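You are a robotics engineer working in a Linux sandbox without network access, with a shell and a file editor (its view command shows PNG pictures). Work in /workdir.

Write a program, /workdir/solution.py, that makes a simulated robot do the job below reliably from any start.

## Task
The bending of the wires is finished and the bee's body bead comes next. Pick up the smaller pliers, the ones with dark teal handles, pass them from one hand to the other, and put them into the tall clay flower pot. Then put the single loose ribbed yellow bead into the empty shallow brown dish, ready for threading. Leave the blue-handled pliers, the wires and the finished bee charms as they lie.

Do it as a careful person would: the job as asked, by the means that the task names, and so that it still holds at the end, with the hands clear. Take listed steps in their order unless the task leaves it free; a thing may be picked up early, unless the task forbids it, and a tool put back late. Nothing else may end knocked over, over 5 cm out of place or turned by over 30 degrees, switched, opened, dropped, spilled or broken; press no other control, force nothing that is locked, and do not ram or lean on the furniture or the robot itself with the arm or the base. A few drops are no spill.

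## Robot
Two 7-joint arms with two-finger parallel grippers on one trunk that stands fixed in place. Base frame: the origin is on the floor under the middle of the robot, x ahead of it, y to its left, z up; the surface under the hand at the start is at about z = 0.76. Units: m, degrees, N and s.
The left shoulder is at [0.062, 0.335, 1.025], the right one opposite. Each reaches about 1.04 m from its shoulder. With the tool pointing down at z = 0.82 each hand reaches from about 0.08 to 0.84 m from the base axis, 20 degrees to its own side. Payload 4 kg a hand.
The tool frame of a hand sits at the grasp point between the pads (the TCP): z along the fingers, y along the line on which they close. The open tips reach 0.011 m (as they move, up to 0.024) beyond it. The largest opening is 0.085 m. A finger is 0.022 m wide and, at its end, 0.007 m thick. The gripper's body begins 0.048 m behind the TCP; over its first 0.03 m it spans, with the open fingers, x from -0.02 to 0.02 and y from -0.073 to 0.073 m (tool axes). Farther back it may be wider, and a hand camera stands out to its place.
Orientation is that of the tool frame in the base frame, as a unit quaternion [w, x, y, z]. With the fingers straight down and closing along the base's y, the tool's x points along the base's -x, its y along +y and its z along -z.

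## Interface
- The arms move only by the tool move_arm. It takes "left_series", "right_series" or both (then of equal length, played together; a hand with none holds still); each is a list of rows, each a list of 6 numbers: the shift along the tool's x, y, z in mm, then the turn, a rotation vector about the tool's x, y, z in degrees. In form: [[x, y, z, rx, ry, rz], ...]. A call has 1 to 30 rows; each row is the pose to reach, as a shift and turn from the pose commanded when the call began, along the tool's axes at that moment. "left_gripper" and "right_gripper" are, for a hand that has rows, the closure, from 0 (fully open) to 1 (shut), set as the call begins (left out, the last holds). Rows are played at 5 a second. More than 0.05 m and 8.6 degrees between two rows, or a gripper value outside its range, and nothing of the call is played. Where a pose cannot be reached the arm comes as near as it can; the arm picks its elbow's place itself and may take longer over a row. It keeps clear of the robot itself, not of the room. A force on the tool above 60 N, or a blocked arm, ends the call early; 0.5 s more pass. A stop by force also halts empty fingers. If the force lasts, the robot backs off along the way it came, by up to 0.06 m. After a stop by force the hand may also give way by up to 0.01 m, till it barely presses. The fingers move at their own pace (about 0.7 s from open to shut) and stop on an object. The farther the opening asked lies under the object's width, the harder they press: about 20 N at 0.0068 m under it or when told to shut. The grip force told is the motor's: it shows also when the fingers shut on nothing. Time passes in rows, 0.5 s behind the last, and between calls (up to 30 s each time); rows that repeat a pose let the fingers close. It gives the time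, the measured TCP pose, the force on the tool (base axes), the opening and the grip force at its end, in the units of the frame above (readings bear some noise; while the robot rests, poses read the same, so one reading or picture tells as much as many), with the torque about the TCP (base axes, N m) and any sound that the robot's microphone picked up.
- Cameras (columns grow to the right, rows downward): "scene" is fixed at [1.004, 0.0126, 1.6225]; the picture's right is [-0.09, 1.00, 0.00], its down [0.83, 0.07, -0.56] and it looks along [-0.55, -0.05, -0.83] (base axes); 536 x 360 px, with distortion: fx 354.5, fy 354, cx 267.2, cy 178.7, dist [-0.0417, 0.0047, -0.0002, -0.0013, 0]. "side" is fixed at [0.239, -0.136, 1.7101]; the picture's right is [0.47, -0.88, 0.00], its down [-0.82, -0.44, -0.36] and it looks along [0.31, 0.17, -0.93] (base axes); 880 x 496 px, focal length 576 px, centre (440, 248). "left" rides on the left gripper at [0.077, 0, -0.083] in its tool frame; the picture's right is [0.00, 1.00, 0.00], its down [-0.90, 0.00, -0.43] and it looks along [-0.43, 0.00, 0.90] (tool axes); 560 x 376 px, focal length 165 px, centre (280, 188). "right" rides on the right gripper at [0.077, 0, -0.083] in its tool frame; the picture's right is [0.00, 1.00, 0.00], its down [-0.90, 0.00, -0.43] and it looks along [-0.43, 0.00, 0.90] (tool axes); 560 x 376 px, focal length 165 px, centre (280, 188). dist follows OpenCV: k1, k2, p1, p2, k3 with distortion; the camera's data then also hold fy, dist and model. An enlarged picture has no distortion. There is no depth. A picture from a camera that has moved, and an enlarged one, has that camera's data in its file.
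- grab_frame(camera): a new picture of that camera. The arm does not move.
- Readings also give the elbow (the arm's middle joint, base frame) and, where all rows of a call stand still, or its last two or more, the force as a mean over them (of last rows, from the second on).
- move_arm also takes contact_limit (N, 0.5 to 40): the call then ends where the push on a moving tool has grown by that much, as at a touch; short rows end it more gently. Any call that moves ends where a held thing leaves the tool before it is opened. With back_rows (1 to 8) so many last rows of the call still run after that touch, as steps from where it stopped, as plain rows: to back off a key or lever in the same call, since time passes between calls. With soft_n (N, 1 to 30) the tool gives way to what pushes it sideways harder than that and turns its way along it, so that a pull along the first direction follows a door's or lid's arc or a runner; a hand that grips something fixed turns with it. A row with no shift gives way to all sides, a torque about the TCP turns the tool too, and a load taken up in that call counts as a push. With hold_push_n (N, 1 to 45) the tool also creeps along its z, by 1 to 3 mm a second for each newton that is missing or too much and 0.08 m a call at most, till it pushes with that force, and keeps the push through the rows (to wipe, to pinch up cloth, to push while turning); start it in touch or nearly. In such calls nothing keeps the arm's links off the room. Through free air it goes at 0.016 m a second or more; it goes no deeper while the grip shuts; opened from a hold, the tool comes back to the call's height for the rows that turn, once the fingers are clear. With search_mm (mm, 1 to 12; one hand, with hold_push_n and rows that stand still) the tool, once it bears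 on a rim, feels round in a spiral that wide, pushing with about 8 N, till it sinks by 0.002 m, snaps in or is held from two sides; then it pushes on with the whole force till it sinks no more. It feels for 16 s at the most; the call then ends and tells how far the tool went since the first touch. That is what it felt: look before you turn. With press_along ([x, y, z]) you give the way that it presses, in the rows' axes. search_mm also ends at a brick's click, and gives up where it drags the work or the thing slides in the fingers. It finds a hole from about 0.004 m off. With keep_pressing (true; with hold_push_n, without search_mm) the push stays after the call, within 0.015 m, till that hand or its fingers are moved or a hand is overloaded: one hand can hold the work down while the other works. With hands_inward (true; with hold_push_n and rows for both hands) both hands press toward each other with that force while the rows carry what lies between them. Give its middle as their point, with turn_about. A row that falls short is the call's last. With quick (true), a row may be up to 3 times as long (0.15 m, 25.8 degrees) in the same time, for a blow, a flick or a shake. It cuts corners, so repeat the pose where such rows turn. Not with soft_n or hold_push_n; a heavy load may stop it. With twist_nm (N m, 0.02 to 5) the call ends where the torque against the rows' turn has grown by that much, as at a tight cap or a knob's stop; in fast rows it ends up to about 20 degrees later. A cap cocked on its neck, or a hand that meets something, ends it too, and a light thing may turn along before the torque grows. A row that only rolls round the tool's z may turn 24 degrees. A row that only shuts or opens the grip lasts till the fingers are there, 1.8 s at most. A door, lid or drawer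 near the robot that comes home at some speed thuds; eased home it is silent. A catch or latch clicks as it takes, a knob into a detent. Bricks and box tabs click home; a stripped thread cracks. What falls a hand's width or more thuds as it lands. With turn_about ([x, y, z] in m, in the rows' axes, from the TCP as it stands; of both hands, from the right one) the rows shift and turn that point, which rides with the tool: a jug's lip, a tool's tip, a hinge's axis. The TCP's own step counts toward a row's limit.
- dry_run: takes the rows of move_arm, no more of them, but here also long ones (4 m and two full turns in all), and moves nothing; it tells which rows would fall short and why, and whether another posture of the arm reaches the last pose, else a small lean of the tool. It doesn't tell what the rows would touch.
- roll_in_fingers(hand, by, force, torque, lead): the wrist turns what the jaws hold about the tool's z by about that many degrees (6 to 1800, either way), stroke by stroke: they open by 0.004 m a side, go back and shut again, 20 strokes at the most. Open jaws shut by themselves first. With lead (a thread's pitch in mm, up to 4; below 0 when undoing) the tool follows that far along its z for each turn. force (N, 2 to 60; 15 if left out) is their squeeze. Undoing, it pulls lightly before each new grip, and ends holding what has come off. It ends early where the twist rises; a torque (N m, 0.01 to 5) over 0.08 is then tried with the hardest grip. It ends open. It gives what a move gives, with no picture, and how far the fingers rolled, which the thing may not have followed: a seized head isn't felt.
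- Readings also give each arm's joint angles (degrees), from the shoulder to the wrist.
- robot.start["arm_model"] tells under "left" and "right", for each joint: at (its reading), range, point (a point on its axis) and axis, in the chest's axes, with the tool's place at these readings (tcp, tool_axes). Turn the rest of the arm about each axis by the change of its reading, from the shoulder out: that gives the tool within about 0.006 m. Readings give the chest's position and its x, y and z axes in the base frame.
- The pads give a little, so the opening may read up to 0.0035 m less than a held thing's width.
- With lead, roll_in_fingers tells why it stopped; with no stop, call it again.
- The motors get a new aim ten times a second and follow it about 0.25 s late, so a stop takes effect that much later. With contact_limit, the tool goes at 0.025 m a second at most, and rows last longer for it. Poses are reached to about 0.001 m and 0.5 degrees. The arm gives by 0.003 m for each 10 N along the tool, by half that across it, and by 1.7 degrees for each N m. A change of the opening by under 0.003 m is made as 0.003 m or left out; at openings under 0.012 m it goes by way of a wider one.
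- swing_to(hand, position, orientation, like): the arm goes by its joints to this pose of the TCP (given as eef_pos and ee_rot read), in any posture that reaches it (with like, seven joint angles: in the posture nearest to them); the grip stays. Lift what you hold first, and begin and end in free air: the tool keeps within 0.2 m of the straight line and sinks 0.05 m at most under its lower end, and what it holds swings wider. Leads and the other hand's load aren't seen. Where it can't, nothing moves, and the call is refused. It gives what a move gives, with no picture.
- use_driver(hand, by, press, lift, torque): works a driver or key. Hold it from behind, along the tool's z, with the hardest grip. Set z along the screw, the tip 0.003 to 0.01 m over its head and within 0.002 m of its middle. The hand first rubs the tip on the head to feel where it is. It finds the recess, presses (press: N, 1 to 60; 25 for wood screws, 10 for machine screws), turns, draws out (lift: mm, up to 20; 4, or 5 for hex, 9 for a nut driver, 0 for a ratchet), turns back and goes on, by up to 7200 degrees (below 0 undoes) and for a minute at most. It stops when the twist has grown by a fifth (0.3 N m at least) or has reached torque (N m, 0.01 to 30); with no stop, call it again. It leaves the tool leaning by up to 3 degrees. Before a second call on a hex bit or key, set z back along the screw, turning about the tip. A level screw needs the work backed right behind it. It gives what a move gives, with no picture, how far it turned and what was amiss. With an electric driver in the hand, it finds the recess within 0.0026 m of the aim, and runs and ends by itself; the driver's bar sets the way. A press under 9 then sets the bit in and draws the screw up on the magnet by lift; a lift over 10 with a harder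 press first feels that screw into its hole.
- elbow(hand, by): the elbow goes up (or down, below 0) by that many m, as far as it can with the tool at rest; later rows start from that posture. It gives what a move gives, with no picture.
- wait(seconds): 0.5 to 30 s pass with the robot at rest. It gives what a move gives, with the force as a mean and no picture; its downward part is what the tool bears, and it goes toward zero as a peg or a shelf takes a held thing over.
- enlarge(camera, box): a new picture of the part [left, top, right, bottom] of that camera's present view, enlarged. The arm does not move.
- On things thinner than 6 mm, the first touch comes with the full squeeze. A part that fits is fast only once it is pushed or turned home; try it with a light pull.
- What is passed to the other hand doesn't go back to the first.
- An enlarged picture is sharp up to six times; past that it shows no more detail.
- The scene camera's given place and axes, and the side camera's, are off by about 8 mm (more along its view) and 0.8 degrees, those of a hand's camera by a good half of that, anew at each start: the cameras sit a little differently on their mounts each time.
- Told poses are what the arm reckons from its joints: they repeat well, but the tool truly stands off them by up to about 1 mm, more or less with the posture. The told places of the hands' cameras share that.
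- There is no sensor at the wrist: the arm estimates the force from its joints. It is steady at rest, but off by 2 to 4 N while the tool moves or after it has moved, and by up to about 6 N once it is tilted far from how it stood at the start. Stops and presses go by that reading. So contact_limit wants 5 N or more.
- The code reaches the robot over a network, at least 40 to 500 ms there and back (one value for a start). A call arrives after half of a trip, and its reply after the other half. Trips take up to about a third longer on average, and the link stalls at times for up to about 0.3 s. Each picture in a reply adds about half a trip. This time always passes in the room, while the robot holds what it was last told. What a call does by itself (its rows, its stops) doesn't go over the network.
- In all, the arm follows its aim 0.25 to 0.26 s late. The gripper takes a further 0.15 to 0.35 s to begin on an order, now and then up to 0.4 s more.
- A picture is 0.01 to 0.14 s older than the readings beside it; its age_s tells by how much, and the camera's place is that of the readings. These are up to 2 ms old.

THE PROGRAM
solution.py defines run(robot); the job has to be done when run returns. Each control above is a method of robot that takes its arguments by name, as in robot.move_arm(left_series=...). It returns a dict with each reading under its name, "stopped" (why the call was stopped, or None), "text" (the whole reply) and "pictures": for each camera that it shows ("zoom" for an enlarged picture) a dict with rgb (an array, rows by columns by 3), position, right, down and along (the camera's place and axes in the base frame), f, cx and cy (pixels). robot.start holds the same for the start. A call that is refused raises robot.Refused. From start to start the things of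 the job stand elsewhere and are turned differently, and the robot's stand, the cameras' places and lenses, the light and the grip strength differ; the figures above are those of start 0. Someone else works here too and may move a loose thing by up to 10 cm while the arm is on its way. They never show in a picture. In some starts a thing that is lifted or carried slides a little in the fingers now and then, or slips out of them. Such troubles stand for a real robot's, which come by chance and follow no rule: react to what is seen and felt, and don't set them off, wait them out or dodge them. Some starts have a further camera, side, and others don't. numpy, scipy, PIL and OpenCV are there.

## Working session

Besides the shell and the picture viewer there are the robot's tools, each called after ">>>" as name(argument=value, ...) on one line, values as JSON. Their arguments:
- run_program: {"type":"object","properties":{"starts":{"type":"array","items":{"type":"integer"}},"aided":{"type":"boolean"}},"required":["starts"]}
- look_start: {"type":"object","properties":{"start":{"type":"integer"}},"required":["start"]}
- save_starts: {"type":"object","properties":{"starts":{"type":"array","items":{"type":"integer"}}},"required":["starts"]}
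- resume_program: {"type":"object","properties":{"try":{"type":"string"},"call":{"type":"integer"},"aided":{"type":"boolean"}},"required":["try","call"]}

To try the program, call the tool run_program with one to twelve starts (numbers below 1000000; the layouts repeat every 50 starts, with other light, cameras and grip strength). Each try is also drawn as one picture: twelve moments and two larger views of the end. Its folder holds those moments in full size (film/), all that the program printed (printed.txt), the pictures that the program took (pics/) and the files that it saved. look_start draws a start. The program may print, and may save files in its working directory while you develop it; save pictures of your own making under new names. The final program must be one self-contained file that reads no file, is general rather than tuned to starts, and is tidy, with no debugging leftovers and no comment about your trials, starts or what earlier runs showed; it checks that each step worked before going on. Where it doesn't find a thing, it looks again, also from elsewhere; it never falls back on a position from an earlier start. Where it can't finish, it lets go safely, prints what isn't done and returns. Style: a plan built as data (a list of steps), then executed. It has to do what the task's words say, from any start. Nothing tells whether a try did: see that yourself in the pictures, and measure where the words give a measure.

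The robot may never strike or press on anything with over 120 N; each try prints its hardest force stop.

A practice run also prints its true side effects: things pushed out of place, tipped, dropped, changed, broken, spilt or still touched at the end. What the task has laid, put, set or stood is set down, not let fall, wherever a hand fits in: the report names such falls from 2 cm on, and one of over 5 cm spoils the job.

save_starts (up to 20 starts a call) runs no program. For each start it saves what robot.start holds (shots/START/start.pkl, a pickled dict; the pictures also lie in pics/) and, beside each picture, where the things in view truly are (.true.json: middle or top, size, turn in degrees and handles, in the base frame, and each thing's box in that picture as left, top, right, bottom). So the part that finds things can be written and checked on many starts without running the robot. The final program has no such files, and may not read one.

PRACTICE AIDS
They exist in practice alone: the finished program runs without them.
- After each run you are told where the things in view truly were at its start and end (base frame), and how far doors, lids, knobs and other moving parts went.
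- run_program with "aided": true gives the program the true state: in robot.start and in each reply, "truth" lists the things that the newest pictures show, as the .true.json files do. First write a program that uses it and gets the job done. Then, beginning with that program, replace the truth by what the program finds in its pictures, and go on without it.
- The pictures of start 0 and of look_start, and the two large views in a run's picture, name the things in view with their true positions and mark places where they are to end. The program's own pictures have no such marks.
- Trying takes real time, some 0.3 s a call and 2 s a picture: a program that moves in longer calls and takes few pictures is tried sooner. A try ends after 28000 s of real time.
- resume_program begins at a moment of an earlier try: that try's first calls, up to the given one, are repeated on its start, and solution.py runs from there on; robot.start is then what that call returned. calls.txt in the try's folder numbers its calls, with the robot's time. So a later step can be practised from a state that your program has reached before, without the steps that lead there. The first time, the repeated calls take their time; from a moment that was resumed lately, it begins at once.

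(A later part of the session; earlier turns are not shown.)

>>> run_program(starts=[13,2,16,35,44], aided=true)

```text
start 13: the program ran to its end; ended at 178 s after 87 calls; force stops 0; side effects: none; picture: runs/024_start13/film.png
truly, at the start (base frame, m): round nose pliers middle [0.792, -0.183, 0.764], turned 123.0 degrees; clay plant pot middle [0.326, 0.161, 0.816], turned 92.0 degrees; ribbed bead middle [0.714, -0.07, 0.766], turned -68.0 degrees; bead dish middle [0.486, -0.192, 0.771], turned 150.0 degrees; bee charm middle [0.569, -0.377, 0.765], turned -55.0 degrees; bee charm middle [0.576, -0.519, 0.765], turned -42.0 degrees; amber bead middle [0.695, -0.382, 0.77], turned -78.0 degrees; amber bead middle [0.702, -0.358, 0.77], turned 10.0 degrees; bead dish middle [0.71, -0.375, 0.771], turned -90.0 degrees; round bead middle [0.677, -0.471, 0.77], turned -80.0 degrees; amber bead middle [0.726, -0.361, 0.77], turned -70.0 degrees; rubber stamp middle [0.405, -0.622, 0.799], turned -10.0 degrees; round bead middle [0.671, -0.495, 0.77], turned -21.0 degrees; amber bead middle [0.723, -0.39, 0.77], turned -140.0 degrees; round bead middle [0.702, -0.467, 0.77], turned 55.0 degrees; round bead middle [0.692, -0.487, 0.77], turned -39.0 degrees
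truly, at the end (base frame, m): round nose pliers middle [0.308, 0.154, 0.825], turned 7.0 degrees; clay plant pot middle [0.326, 0.161, 0.816], turned 92.0 degrees; ribbed bead middle [0.486, -0.192, 0.77], turned -162.0 degrees; bead dish middle [0.486, -0.192, 0.771], turned 150.0 degrees; pair of wings middle [0.536, 0.524, 0.765], turned -87.0 degrees; bee charm middle [0.569, -0.377, 0.765], turned -55.0 degrees; wing dish middle [0.555, 0.525, 0.771], turned -90.0 degrees; pair of wings middle [0.555, 0.527, 0.765], turned -94.0 degrees; bee charm middle [0.576, -0.519, 0.765], turned -42.0 degrees; pair of wings middle [0.574, 0.525, 0.765], turned -84.0 degrees; rubber stamp middle [0.405, -0.622, 0.799], turned -10.0 degrees; round bead middle [0.677, -0.471, 0.77], turned -80.0 degrees; round bead middle [0.671, -0.495, 0.77], turned -21.0 degrees; amber bead middle [0.695, -0.382, 0.77], turned -78.0 degrees; round bead middle [0.692, -0.487, 0.77], turned -39.0 degrees; pliers handle middle [0.323, 0.13, 0.839], turned to 22.6 degrees (shut 0.0, open 23.0)
truly, parts that move: punch lever turns from 0 (shut) to 24 (open) degrees: -0 at the start, -0 to -0 on the way, -0 at the end; punch drawer slides from 0 (shut) to 50 (open) mm: 0 at the start, 0 to 0 on the way, 0 at the end; pliers handle turns from 0 (shut) to 23 (open) degrees: 22.6 at the start, 22.6 to 22.6 on the way, 22.6 at the end; scale tare button slides from 0 (shut) to 2 (open) mm: -0 at the start, -0 to -0 on the way, -0 at the end; pliers handle turns from 0 (shut) to 34 (open) degrees: 0 at the start, 0 to 0 on the way, 0 at the end; pliers handle turns from 0 (shut) to 23 (open) degrees: 22.6 at the start, 22.6 to 22.6 on the way, 22.6 at the end; pliers handle turns from 0 (shut)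 to 23 (open) degrees: 22.6 at the start, 22.6 to 22.6 on the way, 22.6 at the end; pliers handle turns from 0 (shut) to 23 (open) degrees: 22.6 at the start, -0 to 22.6 on the way, 22.6 at the end
pick up the teal pliers: the teal pliers did not stay in place
put the pliers into the pot: test
put the pliers into the pot: test
put the pliers into the pot: test
All steps are done.
t=178 calls=87

start 2: the program ran to its end; ended at 232 s after 101 calls; force stops 0; side effects: none; picture: runs/024_start2/film.png
truly, at the start (base frame, m): round nose pliers middle [0.957, -0.127, 0.764], turned -162.0 degrees; clay plant pot middle [0.55, 0.124, 0.816], turned 7.0 degrees; ribbed bead middle [0.678, -0.047, 0.766], turned 56.0 degrees; bead dish middle [0.558, -0.222, 0.771], turned -110.0 degrees
truly, at the end (base frame, m): round nose pliers middle [0.542, 0.13, 0.82], turned -50.0 degrees; clay plant pot middle [0.55, 0.124, 0.816], turned 7.0 degrees; ribbed bead middle [0.56, -0.224, 0.77], turned 12.0 degrees; bead dish middle [0.558, -0.222, 0.771], turned -110.0 degrees; rubber stamp middle [0.555, -0.622, 0.799], turned -10.0 degrees; order card middle [0.45, -0.618, 0.76], turned -2.0 degrees; pliers handle middle [0.568, 0.142, 0.834], turned to 22.6 degrees (shut 0.0, open 23.0); pair of wings middle [0.686, 0.524, 0.765], turned -87.0 degrees; wing dish middle [0.705, 0.525, 0.771], turned -90.0 degrees; pair of wings middle [0.705, 0.527, 0.765], turned -94.0 degrees; bee charm middle [0.719, -0.377, 0.765], turned -55.0 degrees; pair of wings middle [0.724, 0.525, 0.765], turned -84.0 degrees; bee charm middle [0.726, -0.519, 0.765], turned -42.0 degrees; vise jaw middle [0.379, 0.77, 0.824], slid to 0.01 (shut 0.0, open 0.03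); ink pad middle [0.525, -0.735, 0.768], turned -90.0 degrees
truly, parts that move: vise jaw slides from 0 (shut) to 30 (open) mm: 10 at the start, 10 to 10 on the way, 10 at the end; pliers handle turns from 0 (shut) to 23 (open) degrees: 22.6 at the start, 22.6 to 22.6 on the way, 22.6 at the end; pliers handle turns from 0 (shut) to 34 (open) degrees: 0 at the start, 0 to 0 on the way, 0 at the end; scale tare button slides from 0 (shut) to 2 (open) mm: -0 at the start, -0 to -0 on the way, -0 at the end; pliers handle turns from 0 (shut) to 23 (open) degrees: -0 at the start, -0 to -0 on the way, -0 at the end; pliers handle turns from 0 (shut) to 23 (open) degrees: -0 at the start, -0 to -0 on the way, -0 at the end; pliers handle turns from 0 (shut) to 23 (open) degrees: -0 at the start, -0 to -0 on the way, -0 at the end; pliers handle turns from 0 (shut) to 23 (open) degrees: -0 at the start, -0 to -0 on the way, -0 at the end
put the pliers into the pot: test
put the pliers into the pot: test
put the pliers into the pot: test
put the pliers into the pot: the left hand fell short of its aim by 17 mm
All steps are done.
t=232 calls=101

start 16: the program ran to its end; ended at 219 s after 86 calls; force stops 0; side effects: none; picture: runs/024_start16/film.png
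truly, at the start (base frame, m): round nose pliers middle [0.925, -0.207, 0.764], turned -79.0 degrees; clay plant pot middle [0.665, 0.231, 0.816], turned 170.0 degrees; ribbed bead middle [0.746, -0.05, 0.766], turned -10.0 degrees; bead dish middle [0.553, -0.3, 0.771], turned 100.0 degrees
truly, at the end (base frame, m): round nose pliers middle [0.655, 0.242, 0.823], turned -55.0 degrees; clay plant pot middle [0.665, 0.231, 0.816], turned 170.0 degrees; ribbed bead middle [0.551, -0.3, 0.77], turned 44.0 degrees; bead dish middle [0.553, -0.3, 0.771], turned 100.0 degrees; pliers handle middle [0.683, 0.252, 0.836], turned to 22.6 degrees (shut 0.0, open 23.0); order card middle [0.5, -0.618, 0.76], turned -2.0 degrees; rubber stamp middle [0.605, -0.622, 0.799], turned -10.0 degrees; vise jaw middle [0.429, 0.77, 0.824], slid to 0.01 (shut 0.0, open 0.03); pair of wings middle [0.736, 0.524, 0.765], turned -87.0 degrees; wing dish middle [0.755, 0.525, 0.771], turned -90.0 degrees; pair of wings middle [0.755, 0.527, 0.765], turned -94.0 degrees; ink pad middle [0.575, -0.735, 0.768], turned -90.0 degrees
truly, parts that move: vise jaw slides from 0 (shut) to 30 (open) mm: 10 at the start, 10 to 10 on the way, 10 at the end; pliers handle turns from 0 (shut) to 23 (open) degrees: 22.6 at the start, 22.6 to 22.6 on the way, 22.6 at the end; scale tare button slides from 0 (shut) to 2 (open) mm: -0 at the start, -0 to -0 on the way, -0 at the end; pliers handle turns from 0 (shut) to 23 (open) degrees: 22.6 at the start, 22.6 to 22.6 on the way, 22.6 at the end; pliers handle turns from 0 (shut) to 34 (open) degrees: 0 at the start, 0 to 0 on the way, 0 at the end; pliers handle turns from 0 (shut) to 23 (open) degrees: 22.6 at the start, 22.6 to 22.6 on the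 way, 22.6 at the end; pliers handle turns from 0 (shut) to 23 (open) degrees: 22.6 at the start, 22.6 to 22.6 on the way, 22.6 at the end; stock drawer slides from 0 (shut) to 320 (open) mm: 0 at the start, 0 to 0 on the way, 0 at the end
put the pliers into the pot: test
put the pliers into the pot: test
put the pliers into the pot: test
All steps are done.
t=219 calls=86

start 35: the program ran to its end; ended at 220 s after 114 calls; force stops 0; side effects: none; picture: runs/024_start35/film.png
truly, at the start (base frame, m): round nose pliers middle [0.947, -0.215, 0.764], turned -77.0 degrees; clay plant pot middle [0.496, 0.112, 0.816], turned -32.0 degrees; ribbed bead middle [0.695, -0.013, 0.766], turned 26.0 degrees; bead dish middle [0.598, -0.092, 0.771], turned -172.0 degrees
truly, at the end (base frame, m): round nose pliers middle [0.631, -0.28, 0.765], turned -16.0 degrees; clay plant pot middle [0.496, 0.112, 0.816], turned -32.0 degrees; ribbed bead middle [0.695, -0.013, 0.766], turned 26.0 degrees; bead dish middle [0.598, -0.092, 0.771], turned -172.0 degrees; rubber stamp middle [0.555, -0.622, 0.799], turned -10.0 degrees; pliers handle middle [0.616, -0.308, 0.765], turned to 22.6 degrees (shut 0.0, open 23.0); order card middle [0.45, -0.618, 0.76], turned -2.0 degrees; pair of wings middle [0.686, 0.524, 0.765], turned -87.0 degrees; wing dish middle [0.705, 0.525, 0.771], turned -90.0 degrees; pair of wings middle [0.705, 0.527, 0.765], turned -94.0 degrees; pair of wings middle [0.724, 0.525, 0.765], turned -84.0 degrees; bee charm middle [0.719, -0.377, 0.765], turned -55.0 degrees; bee charm middle [0.726, -0.519, 0.765], turned -42.0 degrees; vise jaw middle [0.379, 0.77, 0.824], slid to 0.01 (shut 0.0, open 0.03); ink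 pad middle [0.525, -0.735, 0.768], turned -90.0 degrees
truly, parts that move: vise jaw slides from 0 (shut) to 30 (open) mm: 10 at the start, 10 to 10 on the way, 10 at the end; pliers handle turns from 0 (shut) to 23 (open) degrees: 22.6 at the start, -0 to 22.6 on the way, 22.6 at the end; scale tare button slides from 0 (shut) to 2 (open) mm: -0 at the start, -0 to -0 on the way, -0 at the end; stock drawer slides from 0 (shut) to 320 (open) mm: 0 at the start, 0 to 0 on the way, 0 at the end; pliers handle turns from 0 (shut) to 23 (open) degrees: -0 at the start, -0 to -0 on the way, -0 at the end; pliers handle turns from 0 (shut) to 34 (open) degrees: 0 at the start, 0 to 0 on the way, 0 at the end; pliers handle turns from 0 (shut) to 23 (open) degrees: -0 at the start, -0 to -0 on the way, -0 at the end; tool drawer slides from 0 (shut) to 320 (open) mm: 0 at the start, 0 to 0 on the way, 0 at the end
put the pliers into the pot: test
put the pliers into the pot: test
put the pliers into the pot: test
put the pliers into the pot: the left hand fell short of its aim by 64 mm
put the pliers into the pot: the left hand fell short of its aim by 48 mm
put the pliers into the pot: the left hand fell short of its aim by 43 mm
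put the pliers into the pot: the left hand fell short of its aim by 70 mm
put the pliers into the pot: the left hand fell short of its aim by 51 mm
put the pliers into the pot: the left hand fell short of its aim by 46 mm
Not done: pick up the teal pliers; put the pliers into the pot; pick up the loose bead; put the bead into the dish
t=220 calls=114

start 44: the program ran to its end; ended at 209 s after 111 calls; force stops 0; side effects: none; picture: runs/024_start44/film.png
truly, at the start (base frame, m): round nose pliers middle [0.844, -0.244, 0.764], turned 78.0 degrees; clay plant pot middle [0.342, 0.188, 0.816], turned -3.0 degrees; ribbed bead middle [0.566, -0.144, 0.766], turned -46.0 degrees; bead dish middle [0.384, -0.234, 0.771], turned 166.0 degrees; long nose pliers middle [0.671, 0.023, 0.765], turned -20.0 degrees; pliers handle middle [0.666, 0.046, 0.765], turned to 0.0 degrees (shut 0.0, open 34.0); curved wire middle [0.683, -0.02, 0.76]
truly, at the end (base frame, m): round nose pliers middle [0.324, 0.195, 0.825], turned -26.0 degrees; clay plant pot middle [0.342, 0.188, 0.816], turned -3.0 degrees; ribbed bead middle [0.386, -0.235, 0.77], turned 16.0 degrees; bead dish middle [0.384, -0.234, 0.771], turned 166.0 degrees; pliers handle middle [0.344, 0.216, 0.837], turned to 22.6 degrees (shut 0.0, open 23.0); pair of wings middle [0.536, 0.524, 0.765], turned -87.0 degrees; bee charm middle [0.569, -0.377, 0.765], turned -55.0 degrees; wing dish middle [0.555, 0.525, 0.771], turned -90.0 degrees; pair of wings middle [0.555, 0.527, 0.765], turned -94.0 degrees; pair of wings middle [0.574, 0.525, 0.765], turned -84.0 degrees; bee charm middle [0.576, -0.519, 0.765], turned -42.0 degrees; rubber stamp middle [0.405, -0.622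, 0.799], turned -10.0 degrees; round bead middle [0.677, -0.471, 0.77], turned -80.0 degrees; round bead middle [0.671, -0.495, 0.77], turned -21.0 degrees; amber bead middle [0.695, -0.382, 0.77], turned -78.0 degrees; round bead middle [0.692, -0.487, 0.77], turned -39.0 degrees
truly, parts that move: pliers handle turns from 0 (shut) to 34 (open) degrees: 0 at the start, 0 to 0 on the way, 0 at the end; punch lever turns from 0 (shut) to 24 (open) degrees: -0 at the start, -0 to -0 on the way, -0 at the end; punch ram slides from 0 (shut) to 9 (open) mm: -0 at the start, -0 to -0 on the way, -0 at the end; punch drawer slides from 0 (shut) to 50 (open) mm: 0 at the start, 0 to 0 on the way, 0 at the end; pliers handle turns from 0 (shut) to 23 (open) degrees: 22.6 at the start, -0 to 22.6 on the way, 22.6 at the end; scale tare button slides from 0 (shut) to 2 (open) mm: -0 at the start, -0 to -0 on the way, -0 at the end; pliers handle turns from 0 (shut) to 23 (open) degrees: -0 at the start, -0 to -0 on the way, -0 at the end; pliers handle turns from 0 (shut) to 34 (open) degrees: 0 at the start, 0 to 0 on the way, 0 at the end
put the pliers into the pot: test
put the pliers into the pot: test
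put the pliers into the pot: test
put the pliers into the pot: it slipped out of the left hand
put the pliers into the pot: it slipped out of the left hand
All steps are done.
t=209 calls=111
```

```bash
cd /workdir && ls && wc -l src/*.py && cat runs/024_start35/trace.txt | tail -80
```

```text
dev
pics
runs
shots
solution.py
src
src_bak_013
src_bak_016
start0
   96 src/a_geometry.py
  109 src/b_view.py
  155 src/c_find.py
  100 src/d_fit.py
  278 src/e_hand.py
  280 src/f_plan.py
  484 src/g_job.py
 1502 total
[ 138.5 #70]   . elbow left 0 [0.482, 0.1772, 1.0449] o 0.0087 F [-0.5, 1.1, -0.6] [43, 48, 33, 50, 2, 117, 29] ['left hand out of reach, approached as far as the arm can: row 1']
[ 138.5 #70] PRINT put the pliers into the pot: the left hand fell short of its aim by 43 mm
[ 144.1 #71]   . move_arm left 23 [0.5813, -0.2602, 0.8163] o 0.0087 F [0.0, -0.7, -1.1] [77, 71, 46, 53, -12, 43, -55] 
[ 146.4 #72]   . move_arm left 8 [0.5809, -0.2601, 0.7852] o 0.0087 F [0.0, -1.0, 1.5] [77, 74, 46, 53, -13, 40, -57] 
[ 148.4 #73]   . move_arm left 5 [0.5817, -0.2602, 0.7858] o 0.0308 F [0.2, -1.2, -0.8] [77, 73, 46, 53, -13, 40, -57] 
[ 148.4 #73] STEP pick up the teal pliers
[ 150.1 #74]   . move_arm left 5 [0.5813, -0.2593, 0.935] o 0.0308 F [0.2, -1.5, -1.6] [76, 62, 46, 47, -10, 54, -52] 
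[ 153.9 #75]   . move_arm left 12 [0.5969, -0.2303, 0.947] o 0.0851 F [-0.8, -0.4, -1.8] [53, 53, 18, 47, -19, 56, 9] 
[ 153.9 #76]   . enlarge {'camera': 'left', 'box': [139, 66, 417, 253]}
[ 153.9 #76] spot teal pliers [(array([ 0.655, -0.299]), 352, 0.78)]
[ 153.9 #76]     teal pliers [ 0.6534 -0.2967  0.7644] -5 1.0 hinge [ 1. -1. -0.] handle [-56.  10.   1.] half [-31. -18.   1.] axis [0.01 0.   1.  ] now 22.6
[ 153.9 #77]   . enlarge {'camera': 'right', 'box': [0, 49, 250, 217]}
[ 153.9 #77] spot flower pot [(array([0.501, 0.124]), 0, 0.52)]
[ 153.9 #77]     flower pot [0.5008 0.1241 0.76  ] 0 None err [ 4.8 12.1]
[ 153.9 #77] grasp left Site(point=array([-0.066 ,  0.0325,  0.    ]), along=-4.0, width=0.0096, cost=2.0) 38 0.0296 0 37.89103713079501 2.7432937312728054
[ 158.4 #78]   . move_arm left 15 [0.5831, -0.2581, 0.8251] o 0.0851 F [1.4, -1.4, -0.6] [75, 67, 42, 56, -12, 39, -47] 
[ 158.4 #79]   . enlarge {'camera': 'left', 'box': [167, 89, 432, 267]}
[ 158.4 #79] spot teal pliers [(array([ 0.653, -0.299]), 352, 0.76)]
[ 158.4 #79]     teal pliers [ 0.6532 -0.2977  0.7644] -5 1.0 hinge [ 1. -0. -0.] handle [-56.  11.   1.] half [-31. -17.   1.] axis [0.01 0.   1.  ] now 22.6
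[ 160.7 #80]   . move_arm left 4 [0.5836, -0.2579, 0.808] o 0.0297 F [1.0, -0.7, -0.6] [75, 68, 42, 57, -13, 36, -48] 
[ 162.5 #81]   . move_arm left 6 [0.5836, -0.2585, 0.7851] o 0.0297 F [0.1, -0.4, 1.4] [75, 70, 42, 57, -13, 35, -49] 
[ 164.7 #82]   . move_arm left 5 [0.5838, -0.2587, 0.7855] o 0.0087 F [0.7, -0.9, 0.9] [74, 70, 41, 57, -13, 36, -48] 
[ 164.7 #82] gripped 0.0087 [ 0.0004 -0.0001 -0.0002]
[ 164.7 #82] STEP put the pliers into the pot
[ 164.7 #83]   . enlarge {'camera': 'right', 'box': [0, 49, 250, 217]}
[ 164.7 #83] spot flower pot [(array([0.499, 0.126]), 0, 0.51)]
[ 164.7 #83]     flower pot [0.4988 0.1261 0.76  ] 0 None err [ 2.8 14.1]
[ 164.7 #83] carry [0.475 0.14  1.028]
[ 170.5 #84]   . move_arm left 23 [0.4926, 0.0669, 1.0414] o 0.0087 F [0.2, -0.9, -1.4] [47, 50, 27, 38, -3, 118, 10] ['left hand out of reach, approached as far as the arm can: row 20 (row 20: joint 6 at its end (1 is at the shoulder); short by 0.023 m and 5.0 degrees)']
[ 171.8 #85]   . elbow left 0 [0.4926, 0.0671, 1.0415] o 0.0087 F [-0.7, 0.7, -1.3] [43, 50, 14, 38, 5, 118, 6] ['left hand out of reach, approached as far as the arm can: row 1']
[ 172.9 #86]   . move_arm left 6 [0.4907, 0.0732, 1.0424] o 0.0087 F [-0.6, 0.1, 0.0] [43, 49, 17, 39, 4, 118, 8] ['left hand out of reach, approached as far as the arm can: row 2 (row 2: joint 6 at its end (1 is at the shoulder); short by 0.012 m and 3.0 degrees)']
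[ 173.9 #87]   . elbow left 0 [0.4908, 0.0734, 1.0422] o 0.0087 F [-1.0, 0.0, -0.2] [43, 49, 17, 39, 4, 118, 8] ['left hand out of reach, approached as far as the arm can: row 1']
[ 173.9 #87] PRINT put the pliers into the pot: the left hand fell short of its aim by 70 mm
[ 173.9 #87] STEP put the pliers into the pot
[ 173.9 #88]   . enlarge {'camera': 'left', 'box': [119, 0, 474, 238]}
[ 173.9 #88] spot flower pot [(array([0.496, 0.112]), 0, 0.93)]
[ 173.9 #88]     flower pot [0.4958 0.1121 0.76  ] 0 None err [-0.2  0.1]
[ 173.9 #88] carry [0.472 0.126 1.028]
[ 175.6 #89]   . move_arm left 5 [0.4894, 0.0774, 1.0433] o 0.0087 F [-1.1, 0.2, 0.8] [44, 49, 19, 40, 3, 117, 9] ['left hand out of reach, approached as far as the arm can: row 2 (row 2: joint 6 at its end (1 is at the shoulder); short by 0.015 m and 4.0 degrees)']
[ 176.5 #90]   . elbow left 0 [0.4894, 0.0774, 1.043] o 0.0087 F [-0.8, 0.4, 0.8] [44, 49, 19, 40, 3, 117, 9] ['left hand out of reach, approached as far as the arm can: row 1']
[ 177.6 #91]   . move_arm left 5 [0.4884, 0.0799, 1.0432] o 0.0087 F [-0.9, 0.3, -0.1] [44, 49, 19, 40, 2, 117, 10] ['left hand out of reach, approached as far as the arm can: row 2 (row 2: joint 6 at its end (1 is at the shoulder); short by 0.014 m and 4.0 degrees)']
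[ 178.5 #92]   . elbow left 0 [0.4885, 0.08, 1.0429] o 0.0087 F [-0.9, 0.1, -0.2] [44, 49, 19, 40, 2, 117, 10] ['left hand out of reach, approached as far as the arm can: row 1']
[ 178.5 #92] PRINT put the pliers into the pot: the left hand fell short of its aim by 51 mm
[ 178.5 #92] STEP put the pliers into the pot
[ 178.5 #93]   . enlarge {'camera': 'left', 'box': [108, 0, 509, 269]}
[ 178.5 #93] spot flower pot [(array([0.495, 0.112]), 0, 0.99)]
[ 178.5 #93]     flower pot [0.4953 0.1121 0.76  ] 0 None err [-0.7  0.1]
[ 178.5 #93] carry [0.472 0.126 1.028]
[ 180.3 #94]   . move_arm left 5 [0.4875, 0.0827, 1.0434] o 0.0087 F [-1.1, 0.2, -0.2] [44, 49, 19, 40, 3, 118, 10] ['left hand out of reach, approached as far as the arm can: row 2 (row 2: joint 6 at its end (1 is at the shoulder); short by 0.013 m and 4.0 degrees)']
[ 181.2 #95]   . elbow left 0 [0.4875, 0.0827, 1.0433] o 0.0087 F [-0.9, 0.0, -0.2] [44, 49, 19, 41, 3, 117, 10] ['left hand out of reach, approached as far as the arm can: row 1']
[ 182.2 #96]   . move_arm left 5 [0.4862, 0.0854, 1.0442] o 0.0087 F [-1.4, -0.3, -0.9] [43, 49, 19, 41, 3, 118, 11] ['left hand out of reach, approached as far as the arm can: row 2 (row 2: joint 6 at its end (1 is at the shoulder); short by 0.013 m and 4.0 degrees)']
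[ 183.2 #97]   . elbow left 0 [0.4863, 0.0853, 1.0442] o 0.0087 F [-1.3, -0.2, -1.0] [43, 49, 19, 41, 3, 118, 11] ['left hand out of reach, approached as far as the arm can: row 1']
[ 183.2 #97] PRINT put the pliers into the pot: the left hand fell short of its aim by 46 mm
[ 188.6 #98]   . move_arm left 21 [0.5828, -0.2592, 0.8164] o 0.0087 F [0.5, -1.6, -0.6] [74, 68, 36, 53, 3, 42, -64] 
[ 190.9 #99]   . move_arm left 8 [0.5831, -0.2588, 0.7861] o 0.0087 F [1.3, -0.1, 1.1] [74, 71, 36, 53, 3, 39, -65] 
[ 193.0 #100]   . move_arm left 5 [0.5829, -0.2589, 0.7862] o 0.0308 F [1.0, -0.3, 1.0] [74, 71, 36, 53, 3, 39, -65] 
[ 193.0 #100] STEP pick up the teal pliers
[ 194.8 #101]   . move_arm left 5 [0.5833, -0.2587, 0.9341] o 0.0305 F [0.5, -1.3, 0.4] [72, 60, 35, 47, 4, 53, -58] 
[ 198.6 #102]   . move_arm left 12 [0.5984, -0.2295, 0.9469] o 0.0851 F [-0.6, -1.3, -0.3] [47, 52, 4, 47, -5, 55, 2] 
[ 198.6 #103]   . enlarge {'camera': 'left', 'box': [139, 67, 417, 253]}
[ 198.6 #103] spot teal pliers [(array([ 0.655, -0.291]), 0, 0.76)]
[ 198.6 #103]     teal pliers [ 0.6548 -0.294   0.7644] -3 1.0 hinge [ 1. -2. -0.] handle [-55.  10.   1.] half [-31. -19.   1.] axis [0.01 0.   1.  ] now 22.6
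[ 198.6 #104]   . enlarge {'camera': 'right', 'box': [0, 53, 248, 219]}
[ 198.6 #104] spot flower pot [(array([0.501, 0.124]), 0, 0.53)]
[ 198.6 #104]     flower pot [0.501  0.1237 0.76  ] 0 None err [ 5.  11.7]
[ 198.6 #104] grasp left Site(point=array([-0.066 ,  0.0325,  0.    ]), along=-4.0, width=0.0096, cost=2.0) 38 0.0376 0 37.89103713079501 2.9893688107963796
[ 203.0 #105]   . move_arm left 15 [0.5838, -0.2565, 0.8266] o 0.0851 F [-1.5, -0.7, 0.5] [72, 66, 33, 55, 1, 40, -56] 
[ 203.0 #106]   . enlarge {'camera': 'left', 'box': [167, 89, 433, 267]}
[ 203.0 #106] spot teal pliers [(array([ 0.655, -0.292]), 0, 0.75)]
[ 203.0 #106]     teal pliers [ 0.6547 -0.2953  0.7644] -4 1.0 hinge [ 1. -1. -0.] handle [-56.  11.   1.] half [-31. -18.   1.] axis [0.01 0.   1.  ] now 22.6
[ 205.3 #107]   . move_arm left 4 [0.5836, -0.257, 0.8072] o 0.0372 F [-0.1, -1.3, -0.5] [72, 67, 33, 55, 1, 38, -58] 
[ 207.1 #108]   . move_arm left 6 [0.5847, -0.2578, 0.7859] o 0.0375 F [0.5, -1.6, 0.1] [72, 69, 33, 55, 1, 37, -59] 
[ 209.7 #109]   . move_arm left 5 [0.5848, -0.2577, 0.7859] o 0.0087 F [0.8, -1.3, 0.3] [72, 69, 33, 55, 1, 37, -59] 
[ 209.7 #109] gripped 0.0087 [ 0.0006 -0.0001  0.0002]
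[ 211.4 #110]   . move_arm left 13 [0.5843, -0.2586, 0.878] o 0.0 F [0.2, -1.5, 0.9] [71, 62, 33, 53, 2, 45, -55] ['stopped in row 4 (left hand): the held thing left the tool; the commanded pose is now the measured one']
[ 212.8 #111]   . wait right 0 [0.4501, -0.4203, 1.0691] o 0.0851 F [1.3, -0.7, -1.1] [-31, 6, -17, 97, 0, 67, 14] 
[ 214.8 #112]   . move_arm left 5 [0.5842, -0.2583, 0.8777] o 0.0221 F [0.0, 0.0, -0.1] [71, 62, 33, 52, 2, 45, -55] 
[ 215.8 #113]   . move_arm left 2 [0.5842, -0.2584, 0.9354] o 0.0221 F [-0.2, -1.5, -1.2] [70, 58, 32, 48, 2, 52, -52] 
[ 220.1 #114]   . move_arm left 18 [0.4519, 0.4214, 1.0671] o 0.0851 F [0.4, -1.4, -1.0] [23, 6, 44, 98, -9, 68, 23] 
[ 220.1 #114] PRINT Not done: pick up the teal pliers; put the pliers into the pot; pick up the loose bead; put the bead into the dish
```

```bash
cd /workdir && cat src/e_hand.py
```

```text
# ----------------------------------------------------------------------------- the hands

FULLY_OPEN = 0.085
TIP_REACH, PAD_HALF_WIDTH = 0.0237, 0.011  # of nearly shut fingers, from the TCP
TOOL_LENGTH, ARM_REACH = 0.3095, 0.724  # wrist to TCP; shoulder to wrist with the elbow a little bent
UPPER_ARM, FOREARM = 0.421, 0.314
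FINGERS_DOWN = np.diag([1.0, -1.0, -1.0])
CRUISE = POT_RIM + 0.04  # hands and loads cross the table above this height
REST_POSTURE = [0.0, 20.0, 0.0, 85.0, 0.0, 75.0, 0.0]


class Setback(Exception):
    """A step did not work out."""


class Impasse(Setback):
    """A step cannot be done, however often it is tried."""


def hand_balls(opening):
    """Balls (x, y, z, radius) that cover a hand, in the tool frame; the first four are its pads."""
    y = opening / 2
    pairs = [(0, y + 0.004, 0.014, 0.012), (0, y + 0.006, -0.004, 0.013), (0, y + 0.016, -0.028, 0.02),
             (0, 0.046 + y / 5, -0.068, 0.024), (0.058, 0.025, -0.15, 0.028)]
    singles = [(0, 0, -0.07, 0.026), (-0.042, 0, -0.099, 0.027), (0.079, 0, -0.097, 0.026)]
    singles += [(0, 0, z, 0.045) for z in np.arange(-0.125, -0.32, -0.045)]
    return np.array([(x, side * y, z, r) for x, y, z, r in pairs for side in (1, -1)] + singles)


def pointing(heading, pitch=0.0):
    """Tool axes with the camera towards the heading and the fingers swung that way from straight down."""
    return turn(UP * heading) @ turn([0, -pitch, 0]) @ FINGERS_DOWN


class Hand:
    """One arm with its gripper and camera."""

    def __init__(self, rig, name):
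        self.rig, self.name = rig, name
        self.side = 1.0 if name == "left" else -1.0
        start = rig.robot.start
        self.shoulder = np.array(start["chest position"]) + start["arm_model"][name]["point"][1]
        self.home = Pose([0.45, self.side * 0.42, 1.07], pointing(0.0, 10.0))
        self.reach = ARM_REACH
        self.asked_opening = FULLY_OPEN
        self.load = np.zeros((0, 3))  # points of what it holds, in the tool frame
        view = View(start["pictures"][name])
        self.lens = view
        self.mount = self.pose.inverse() @ Pose(view.position, view.axes.T)
        self.mount_error = mount_error(view, self.pose, self.opening)[0]

    @property
    def pose(self):
        w, x, y, z = self.rig.readings[self.name + "_ee_rot"]
        return Pose(self.rig.readings[self.name + "_eef_pos"], Rotation.from_quat([x, y, z, w]).as_matrix())

    @property
    def opening(self):
        return self.rig.readings[self.name + "_opening"]

    @property
    def holds(self):
        """The fingers were told to shut and something keeps them apart."""
        return self.asked_opening == 0 and 0.004 < self.opening < 0.03

    # Seeing

    def pixels(self, points):
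        local = (self.pose @ self.mount).local(points) - self.mount_error
        return self.lens.centre + self.lens.focal * local[..., :2] / np.maximum(local[..., 2:], 0.01)

    def sees(self, point):
        """The point is in the part of the picture that the fingers leave free."""
        column, row = self.pixels(point) / self.lens.size
        return 0.03 < column < 0.97 and 0.03 < row < 0.62

    def look(self, points=None):
        """A picture of the hand's camera, enlarged on the points if any are given."""
        if points is None:
            picture = self.rig.robot.grab_frame(camera=self.name)["pictures"][self.name]
        else:
            pixels = self.pixels(points)
            low, high, size = pixels.min(0), pixels.max(0), self.lens.size
            half = size * np.clip(((high - low) / size).max(), 1 / 6, 0.95) / 2
            middle = np.clip((low + high) / 2, half, size - half)
            box = [int(v) for v in (*(middle - half), *(middle + half))]
            picture = self.rig.robot.enlarge(camera=self.name, box=box)["pictures"]["zoom"]
        return View(picture, self.lens.white, self.mount_error)

    def look_round(self, point, half):
        return self.look(point + half * np.array([level(a) for a in range(0, 360, 45)]))

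    def calibrate(self):
        points = self.pose.place(pad_outline(self.opening + 0.03)[0])
        error, contrast = mount_error(self.look(points), self.pose, self.opening)
        if contrast > 0.3:
            self.mount_error = self.mount_error + error

    # Reach

    def outward(self, point):
        return azimuth(point - self.shoulder)

    def stretch(self, pose):
        return np.linalg.norm(pose.p - TOOL_LENGTH * pose.z - self.shoulder)

    def wrist_bend(self, pose):
        """The angle between forearm and tool with the elbow up; a straight wrist turns awkwardly."""
        wrist, stretch = pose.p - TOOL_LENGTH * pose.z - self.shoulder, self.stretch(pose)
        inner = np.arccos(np.clip((stretch ** 2 + FOREARM ** 2 - UPPER_ARM ** 2) / (2 * stretch * FOREARM), -1, 1))
        slope = np.arcsin(wrist[2] / stretch) - inner
        forearm = np.cos(slope) * level(azimuth(wrist)) + np.sin(slope) * UP
        return float(np.degrees(np.arccos(np.clip(forearm @ pose.z, -1, 1))))

    def lean_and_twist(self, pose):
        """The tool's turn away from straight down, and the camera's heading counted from straight outward."""
        axis = np.cross(-UP, pose.z)
        lean = axis / max(np.linalg.norm(axis), 1e-9) * np.degrees(np.arccos(np.clip(-pose.z[2], -1, 1)))
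        return lean, wrap(azimuth(turn(-lean) @ pose.x) - self.outward(pose.p))

    def reaches(self, pose):
        return 0.3 < self.stretch(pose) < self.reach and abs(self.lean_and_twist(pose)[1]) < 125

    def drawn_in(self, pose):
        """The pose, moved level towards the shoulder as far as it takes to reach it."""
        wrist = pose.p - TOOL_LENGTH * pose.z - self.shoulder
        excess = np.hypot(*wrist[:2]) - np.sqrt(max((ARM_REACH + 0.002) ** 2 - wrist[2] ** 2, 0.01))
        return pose.shifted(-max(excess, 0.0) * level(azimuth(wrist)))

    def lowest(self, pose):
        """Height of the lowest part of the hand or of its load."""
        balls = hand_balls(self.opening)
        return np.r_[pose.place(balls[:, :3])[:, 2] - balls[:, 3], pose.place(self.load)[:, 2] - 0.005].min()

    # Moving

    def way(self, start, goal, step):
        """Poses from start to goal; the camera never swings past the shoulder, where the wrist has its stop."""
        (lean_a, twist_a), (lean_b, twist_b) = self.lean_and_twist(start), self.lean_and_twist(goal)
        heading_a, heading_b = twist_a + self.outward(start.p), twist_b + self.outward(goal.p)
        if start.apart(goal)[1] < 20:
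            heading_b = heading_a + wrap(heading_b - heading_a)
        angle = np.linalg.norm(lean_b - lean_a) + abs(heading_b - heading_a)
        count = int(max(np.linalg.norm(goal.p - start.p) / step, angle / min(7.5, 220 * step))) + 1
        return [Pose(start.p + t * (goal.p - start.p),
                     turn(lean_a + t * (lean_b - lean_a)) @ pointing(heading_a + t * (heading_b - heading_a)))
                for t in np.arange(1, count + 1) / count]

    def play(self, rows, opening=None, **options):
        if opening is not None:
            self.asked_opening = opening
            options[self.name + "_gripper"] = float(np.clip(1 - opening / FULLY_OPEN, 0, 1))
        held = self.holds and opening is None
        reply = self.rig.call("move_arm", **{self.name + "_series": rows}, **options)
        if held and reply["stopped"]:
            self.rig.call("wait", seconds=0.7)
        return reply["stopped"]

    def follow(self, poses, opening=None, **options):
        """Go through the poses; tells whether something stopped the hand."""
        poses, held = list(poses), self.holds and opening is None
        while poses:
            here, rows, last = self.pose.inverse(), [], self.pose
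            while poses and len(rows) < 30 and self.pose.apart(poses[0])[1] < 160:
                gap, angle = last.apart(poses[0])
                if gap > 0.048 or angle > 8.4:
                    poses[:1] = self.way(last, poses[0], 0.03)
                last = poses.pop(0)
                row = here @ last
                rows.append([float(v) for v in (*(row.p * 1000), *turn_vector(row.axes))])
            stopped = self.play(rows, opening, **options)
            opening = None
            if held and not self.holds:
                raise Setback("it slipped out of the %s hand" % self.name)
            if stopped or self.pose.apart(last)[0] > 0.02:
                return bool(stopped)
        return False

    def is_at(self, goal):
        gap, angle = self.pose.apart(goal)
        return gap < 0.007 and angle < 3

    def check_at(self, goal):
        if not self.is_at(goal):
            if self.stretch(goal) > self.reach - 0.01:
                self.reach -= 0.006
            raise Setback("the %s hand fell short of its aim by %.0f mm" % (self.name, self.pose.apart(goal)[0] * 1000))

    def go(self, goal, opening=None, step=0.03):
        """Straight to a pose, through free air."""
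        self.follow(self.way(self.pose, goal, step), opening)
        self.check_at(goal)

    def feel_to(self, goal, force=7.0):
        """Slowly towards a pose; tells whether the hand met something first."""
        return self.follow(self.way(self.pose, goal, 0.004), contact_limit=force)

    def raised(self, pose):
        return self.drawn_in(pose.shifted(UP * max(CRUISE - self.lowest(pose), 0.0)))

    def rise(self):
        if self.lowest(self.pose) < CRUISE - 0.01:
            self.follow(self.way(self.pose, self.raised(self.pose), 0.03))

    def back_off(self, distance):
        self.follow(self.way(self.pose, self.drawn_in(self.pose.shifted(-distance * self.pose.z)), 0.025))

    def travel(self, goal, opening=None):
        """Up, across and down to a pose."""
        step = 0.03 if self.holds else 0.04
        if opening is not None:
            self.rise()
        for _ in range(2):
            first, last = self.raised(self.pose), self.raised(goal)
            poses = self.way(self.pose, first, step) + [self.raised(pose) for pose in self.way(first, last, step)]
            blocked = self.follow(poses + self.way(last, goal, 0.025), opening)
            if blocked or self.is_at(goal):
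                break
            if self.holds:
                self.rig.call("elbow", hand=self.name, by=0.2)
            else:
                self.unwind()
        self.check_at(goal)

    def park(self):
        if not self.is_at(self.home):
            self.rise()
            self.follow(self.way(self.pose, self.home, 0.04), FULLY_OPEN)
        if not self.is_at(self.home):
            self.swing_home()

    def unwind(self):
        """Swing to the home pose in a relaxed posture of the arm."""
        self.rise()
        self.follow(self.way(self.pose, self.home, 0.04))
        self.swing_home()

    def swing_home(self):
        x, y, z, w = Rotation.from_matrix(self.home.axes).as_quat()
        try:
            self.rig.call("swing_to", hand=self.name, position=self.home.p.tolist(),
                          orientation=[float(v) for v in (w, x, y, z)], like=REST_POSTURE)
        except self.rig.robot.Refused:
            self.follow(self.way(self.pose, self.home, 0.04))

    def set_fingers(self, opening):
        """Open or shut on the spot, and wait till the fingers have come to rest."""
        self.play([[0.0] * 6] * 5, opening)
        for _ in range(3):
            squeezing = self.rig.readings[self.name + "_finger_force"] > 6
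            if squeezing if opening == 0 else abs(self.opening - opening) < 0.004:
                break
            self.rig.call("wait", seconds=0.5)
        if opening > 0:
            self.load = np.zeros((0, 3))


class Rig:
    """The robot: its latest readings, its hands and its fixed cameras."""

    def __init__(self, robot):
        self.robot = robot
        self.readings = robot.start
        self.hands = self.left, self.right = Hand(self, "left"), Hand(self, "right")
        self.first_views = {name: View(robot.start["pictures"][name])
                            for name in ("scene", "side") if name in robot.start["pictures"]}

    def call(self, control, **arguments):
        self.readings = getattr(self.robot, control)(**arguments)
        return self.readings

    def other(self, hand):
        return self.right if hand is self.left else self.left

    def fixed_view(self, name):
        return View(self.robot.grab_frame(camera=name)["pictures"][name], self.first_views[name].white)
```

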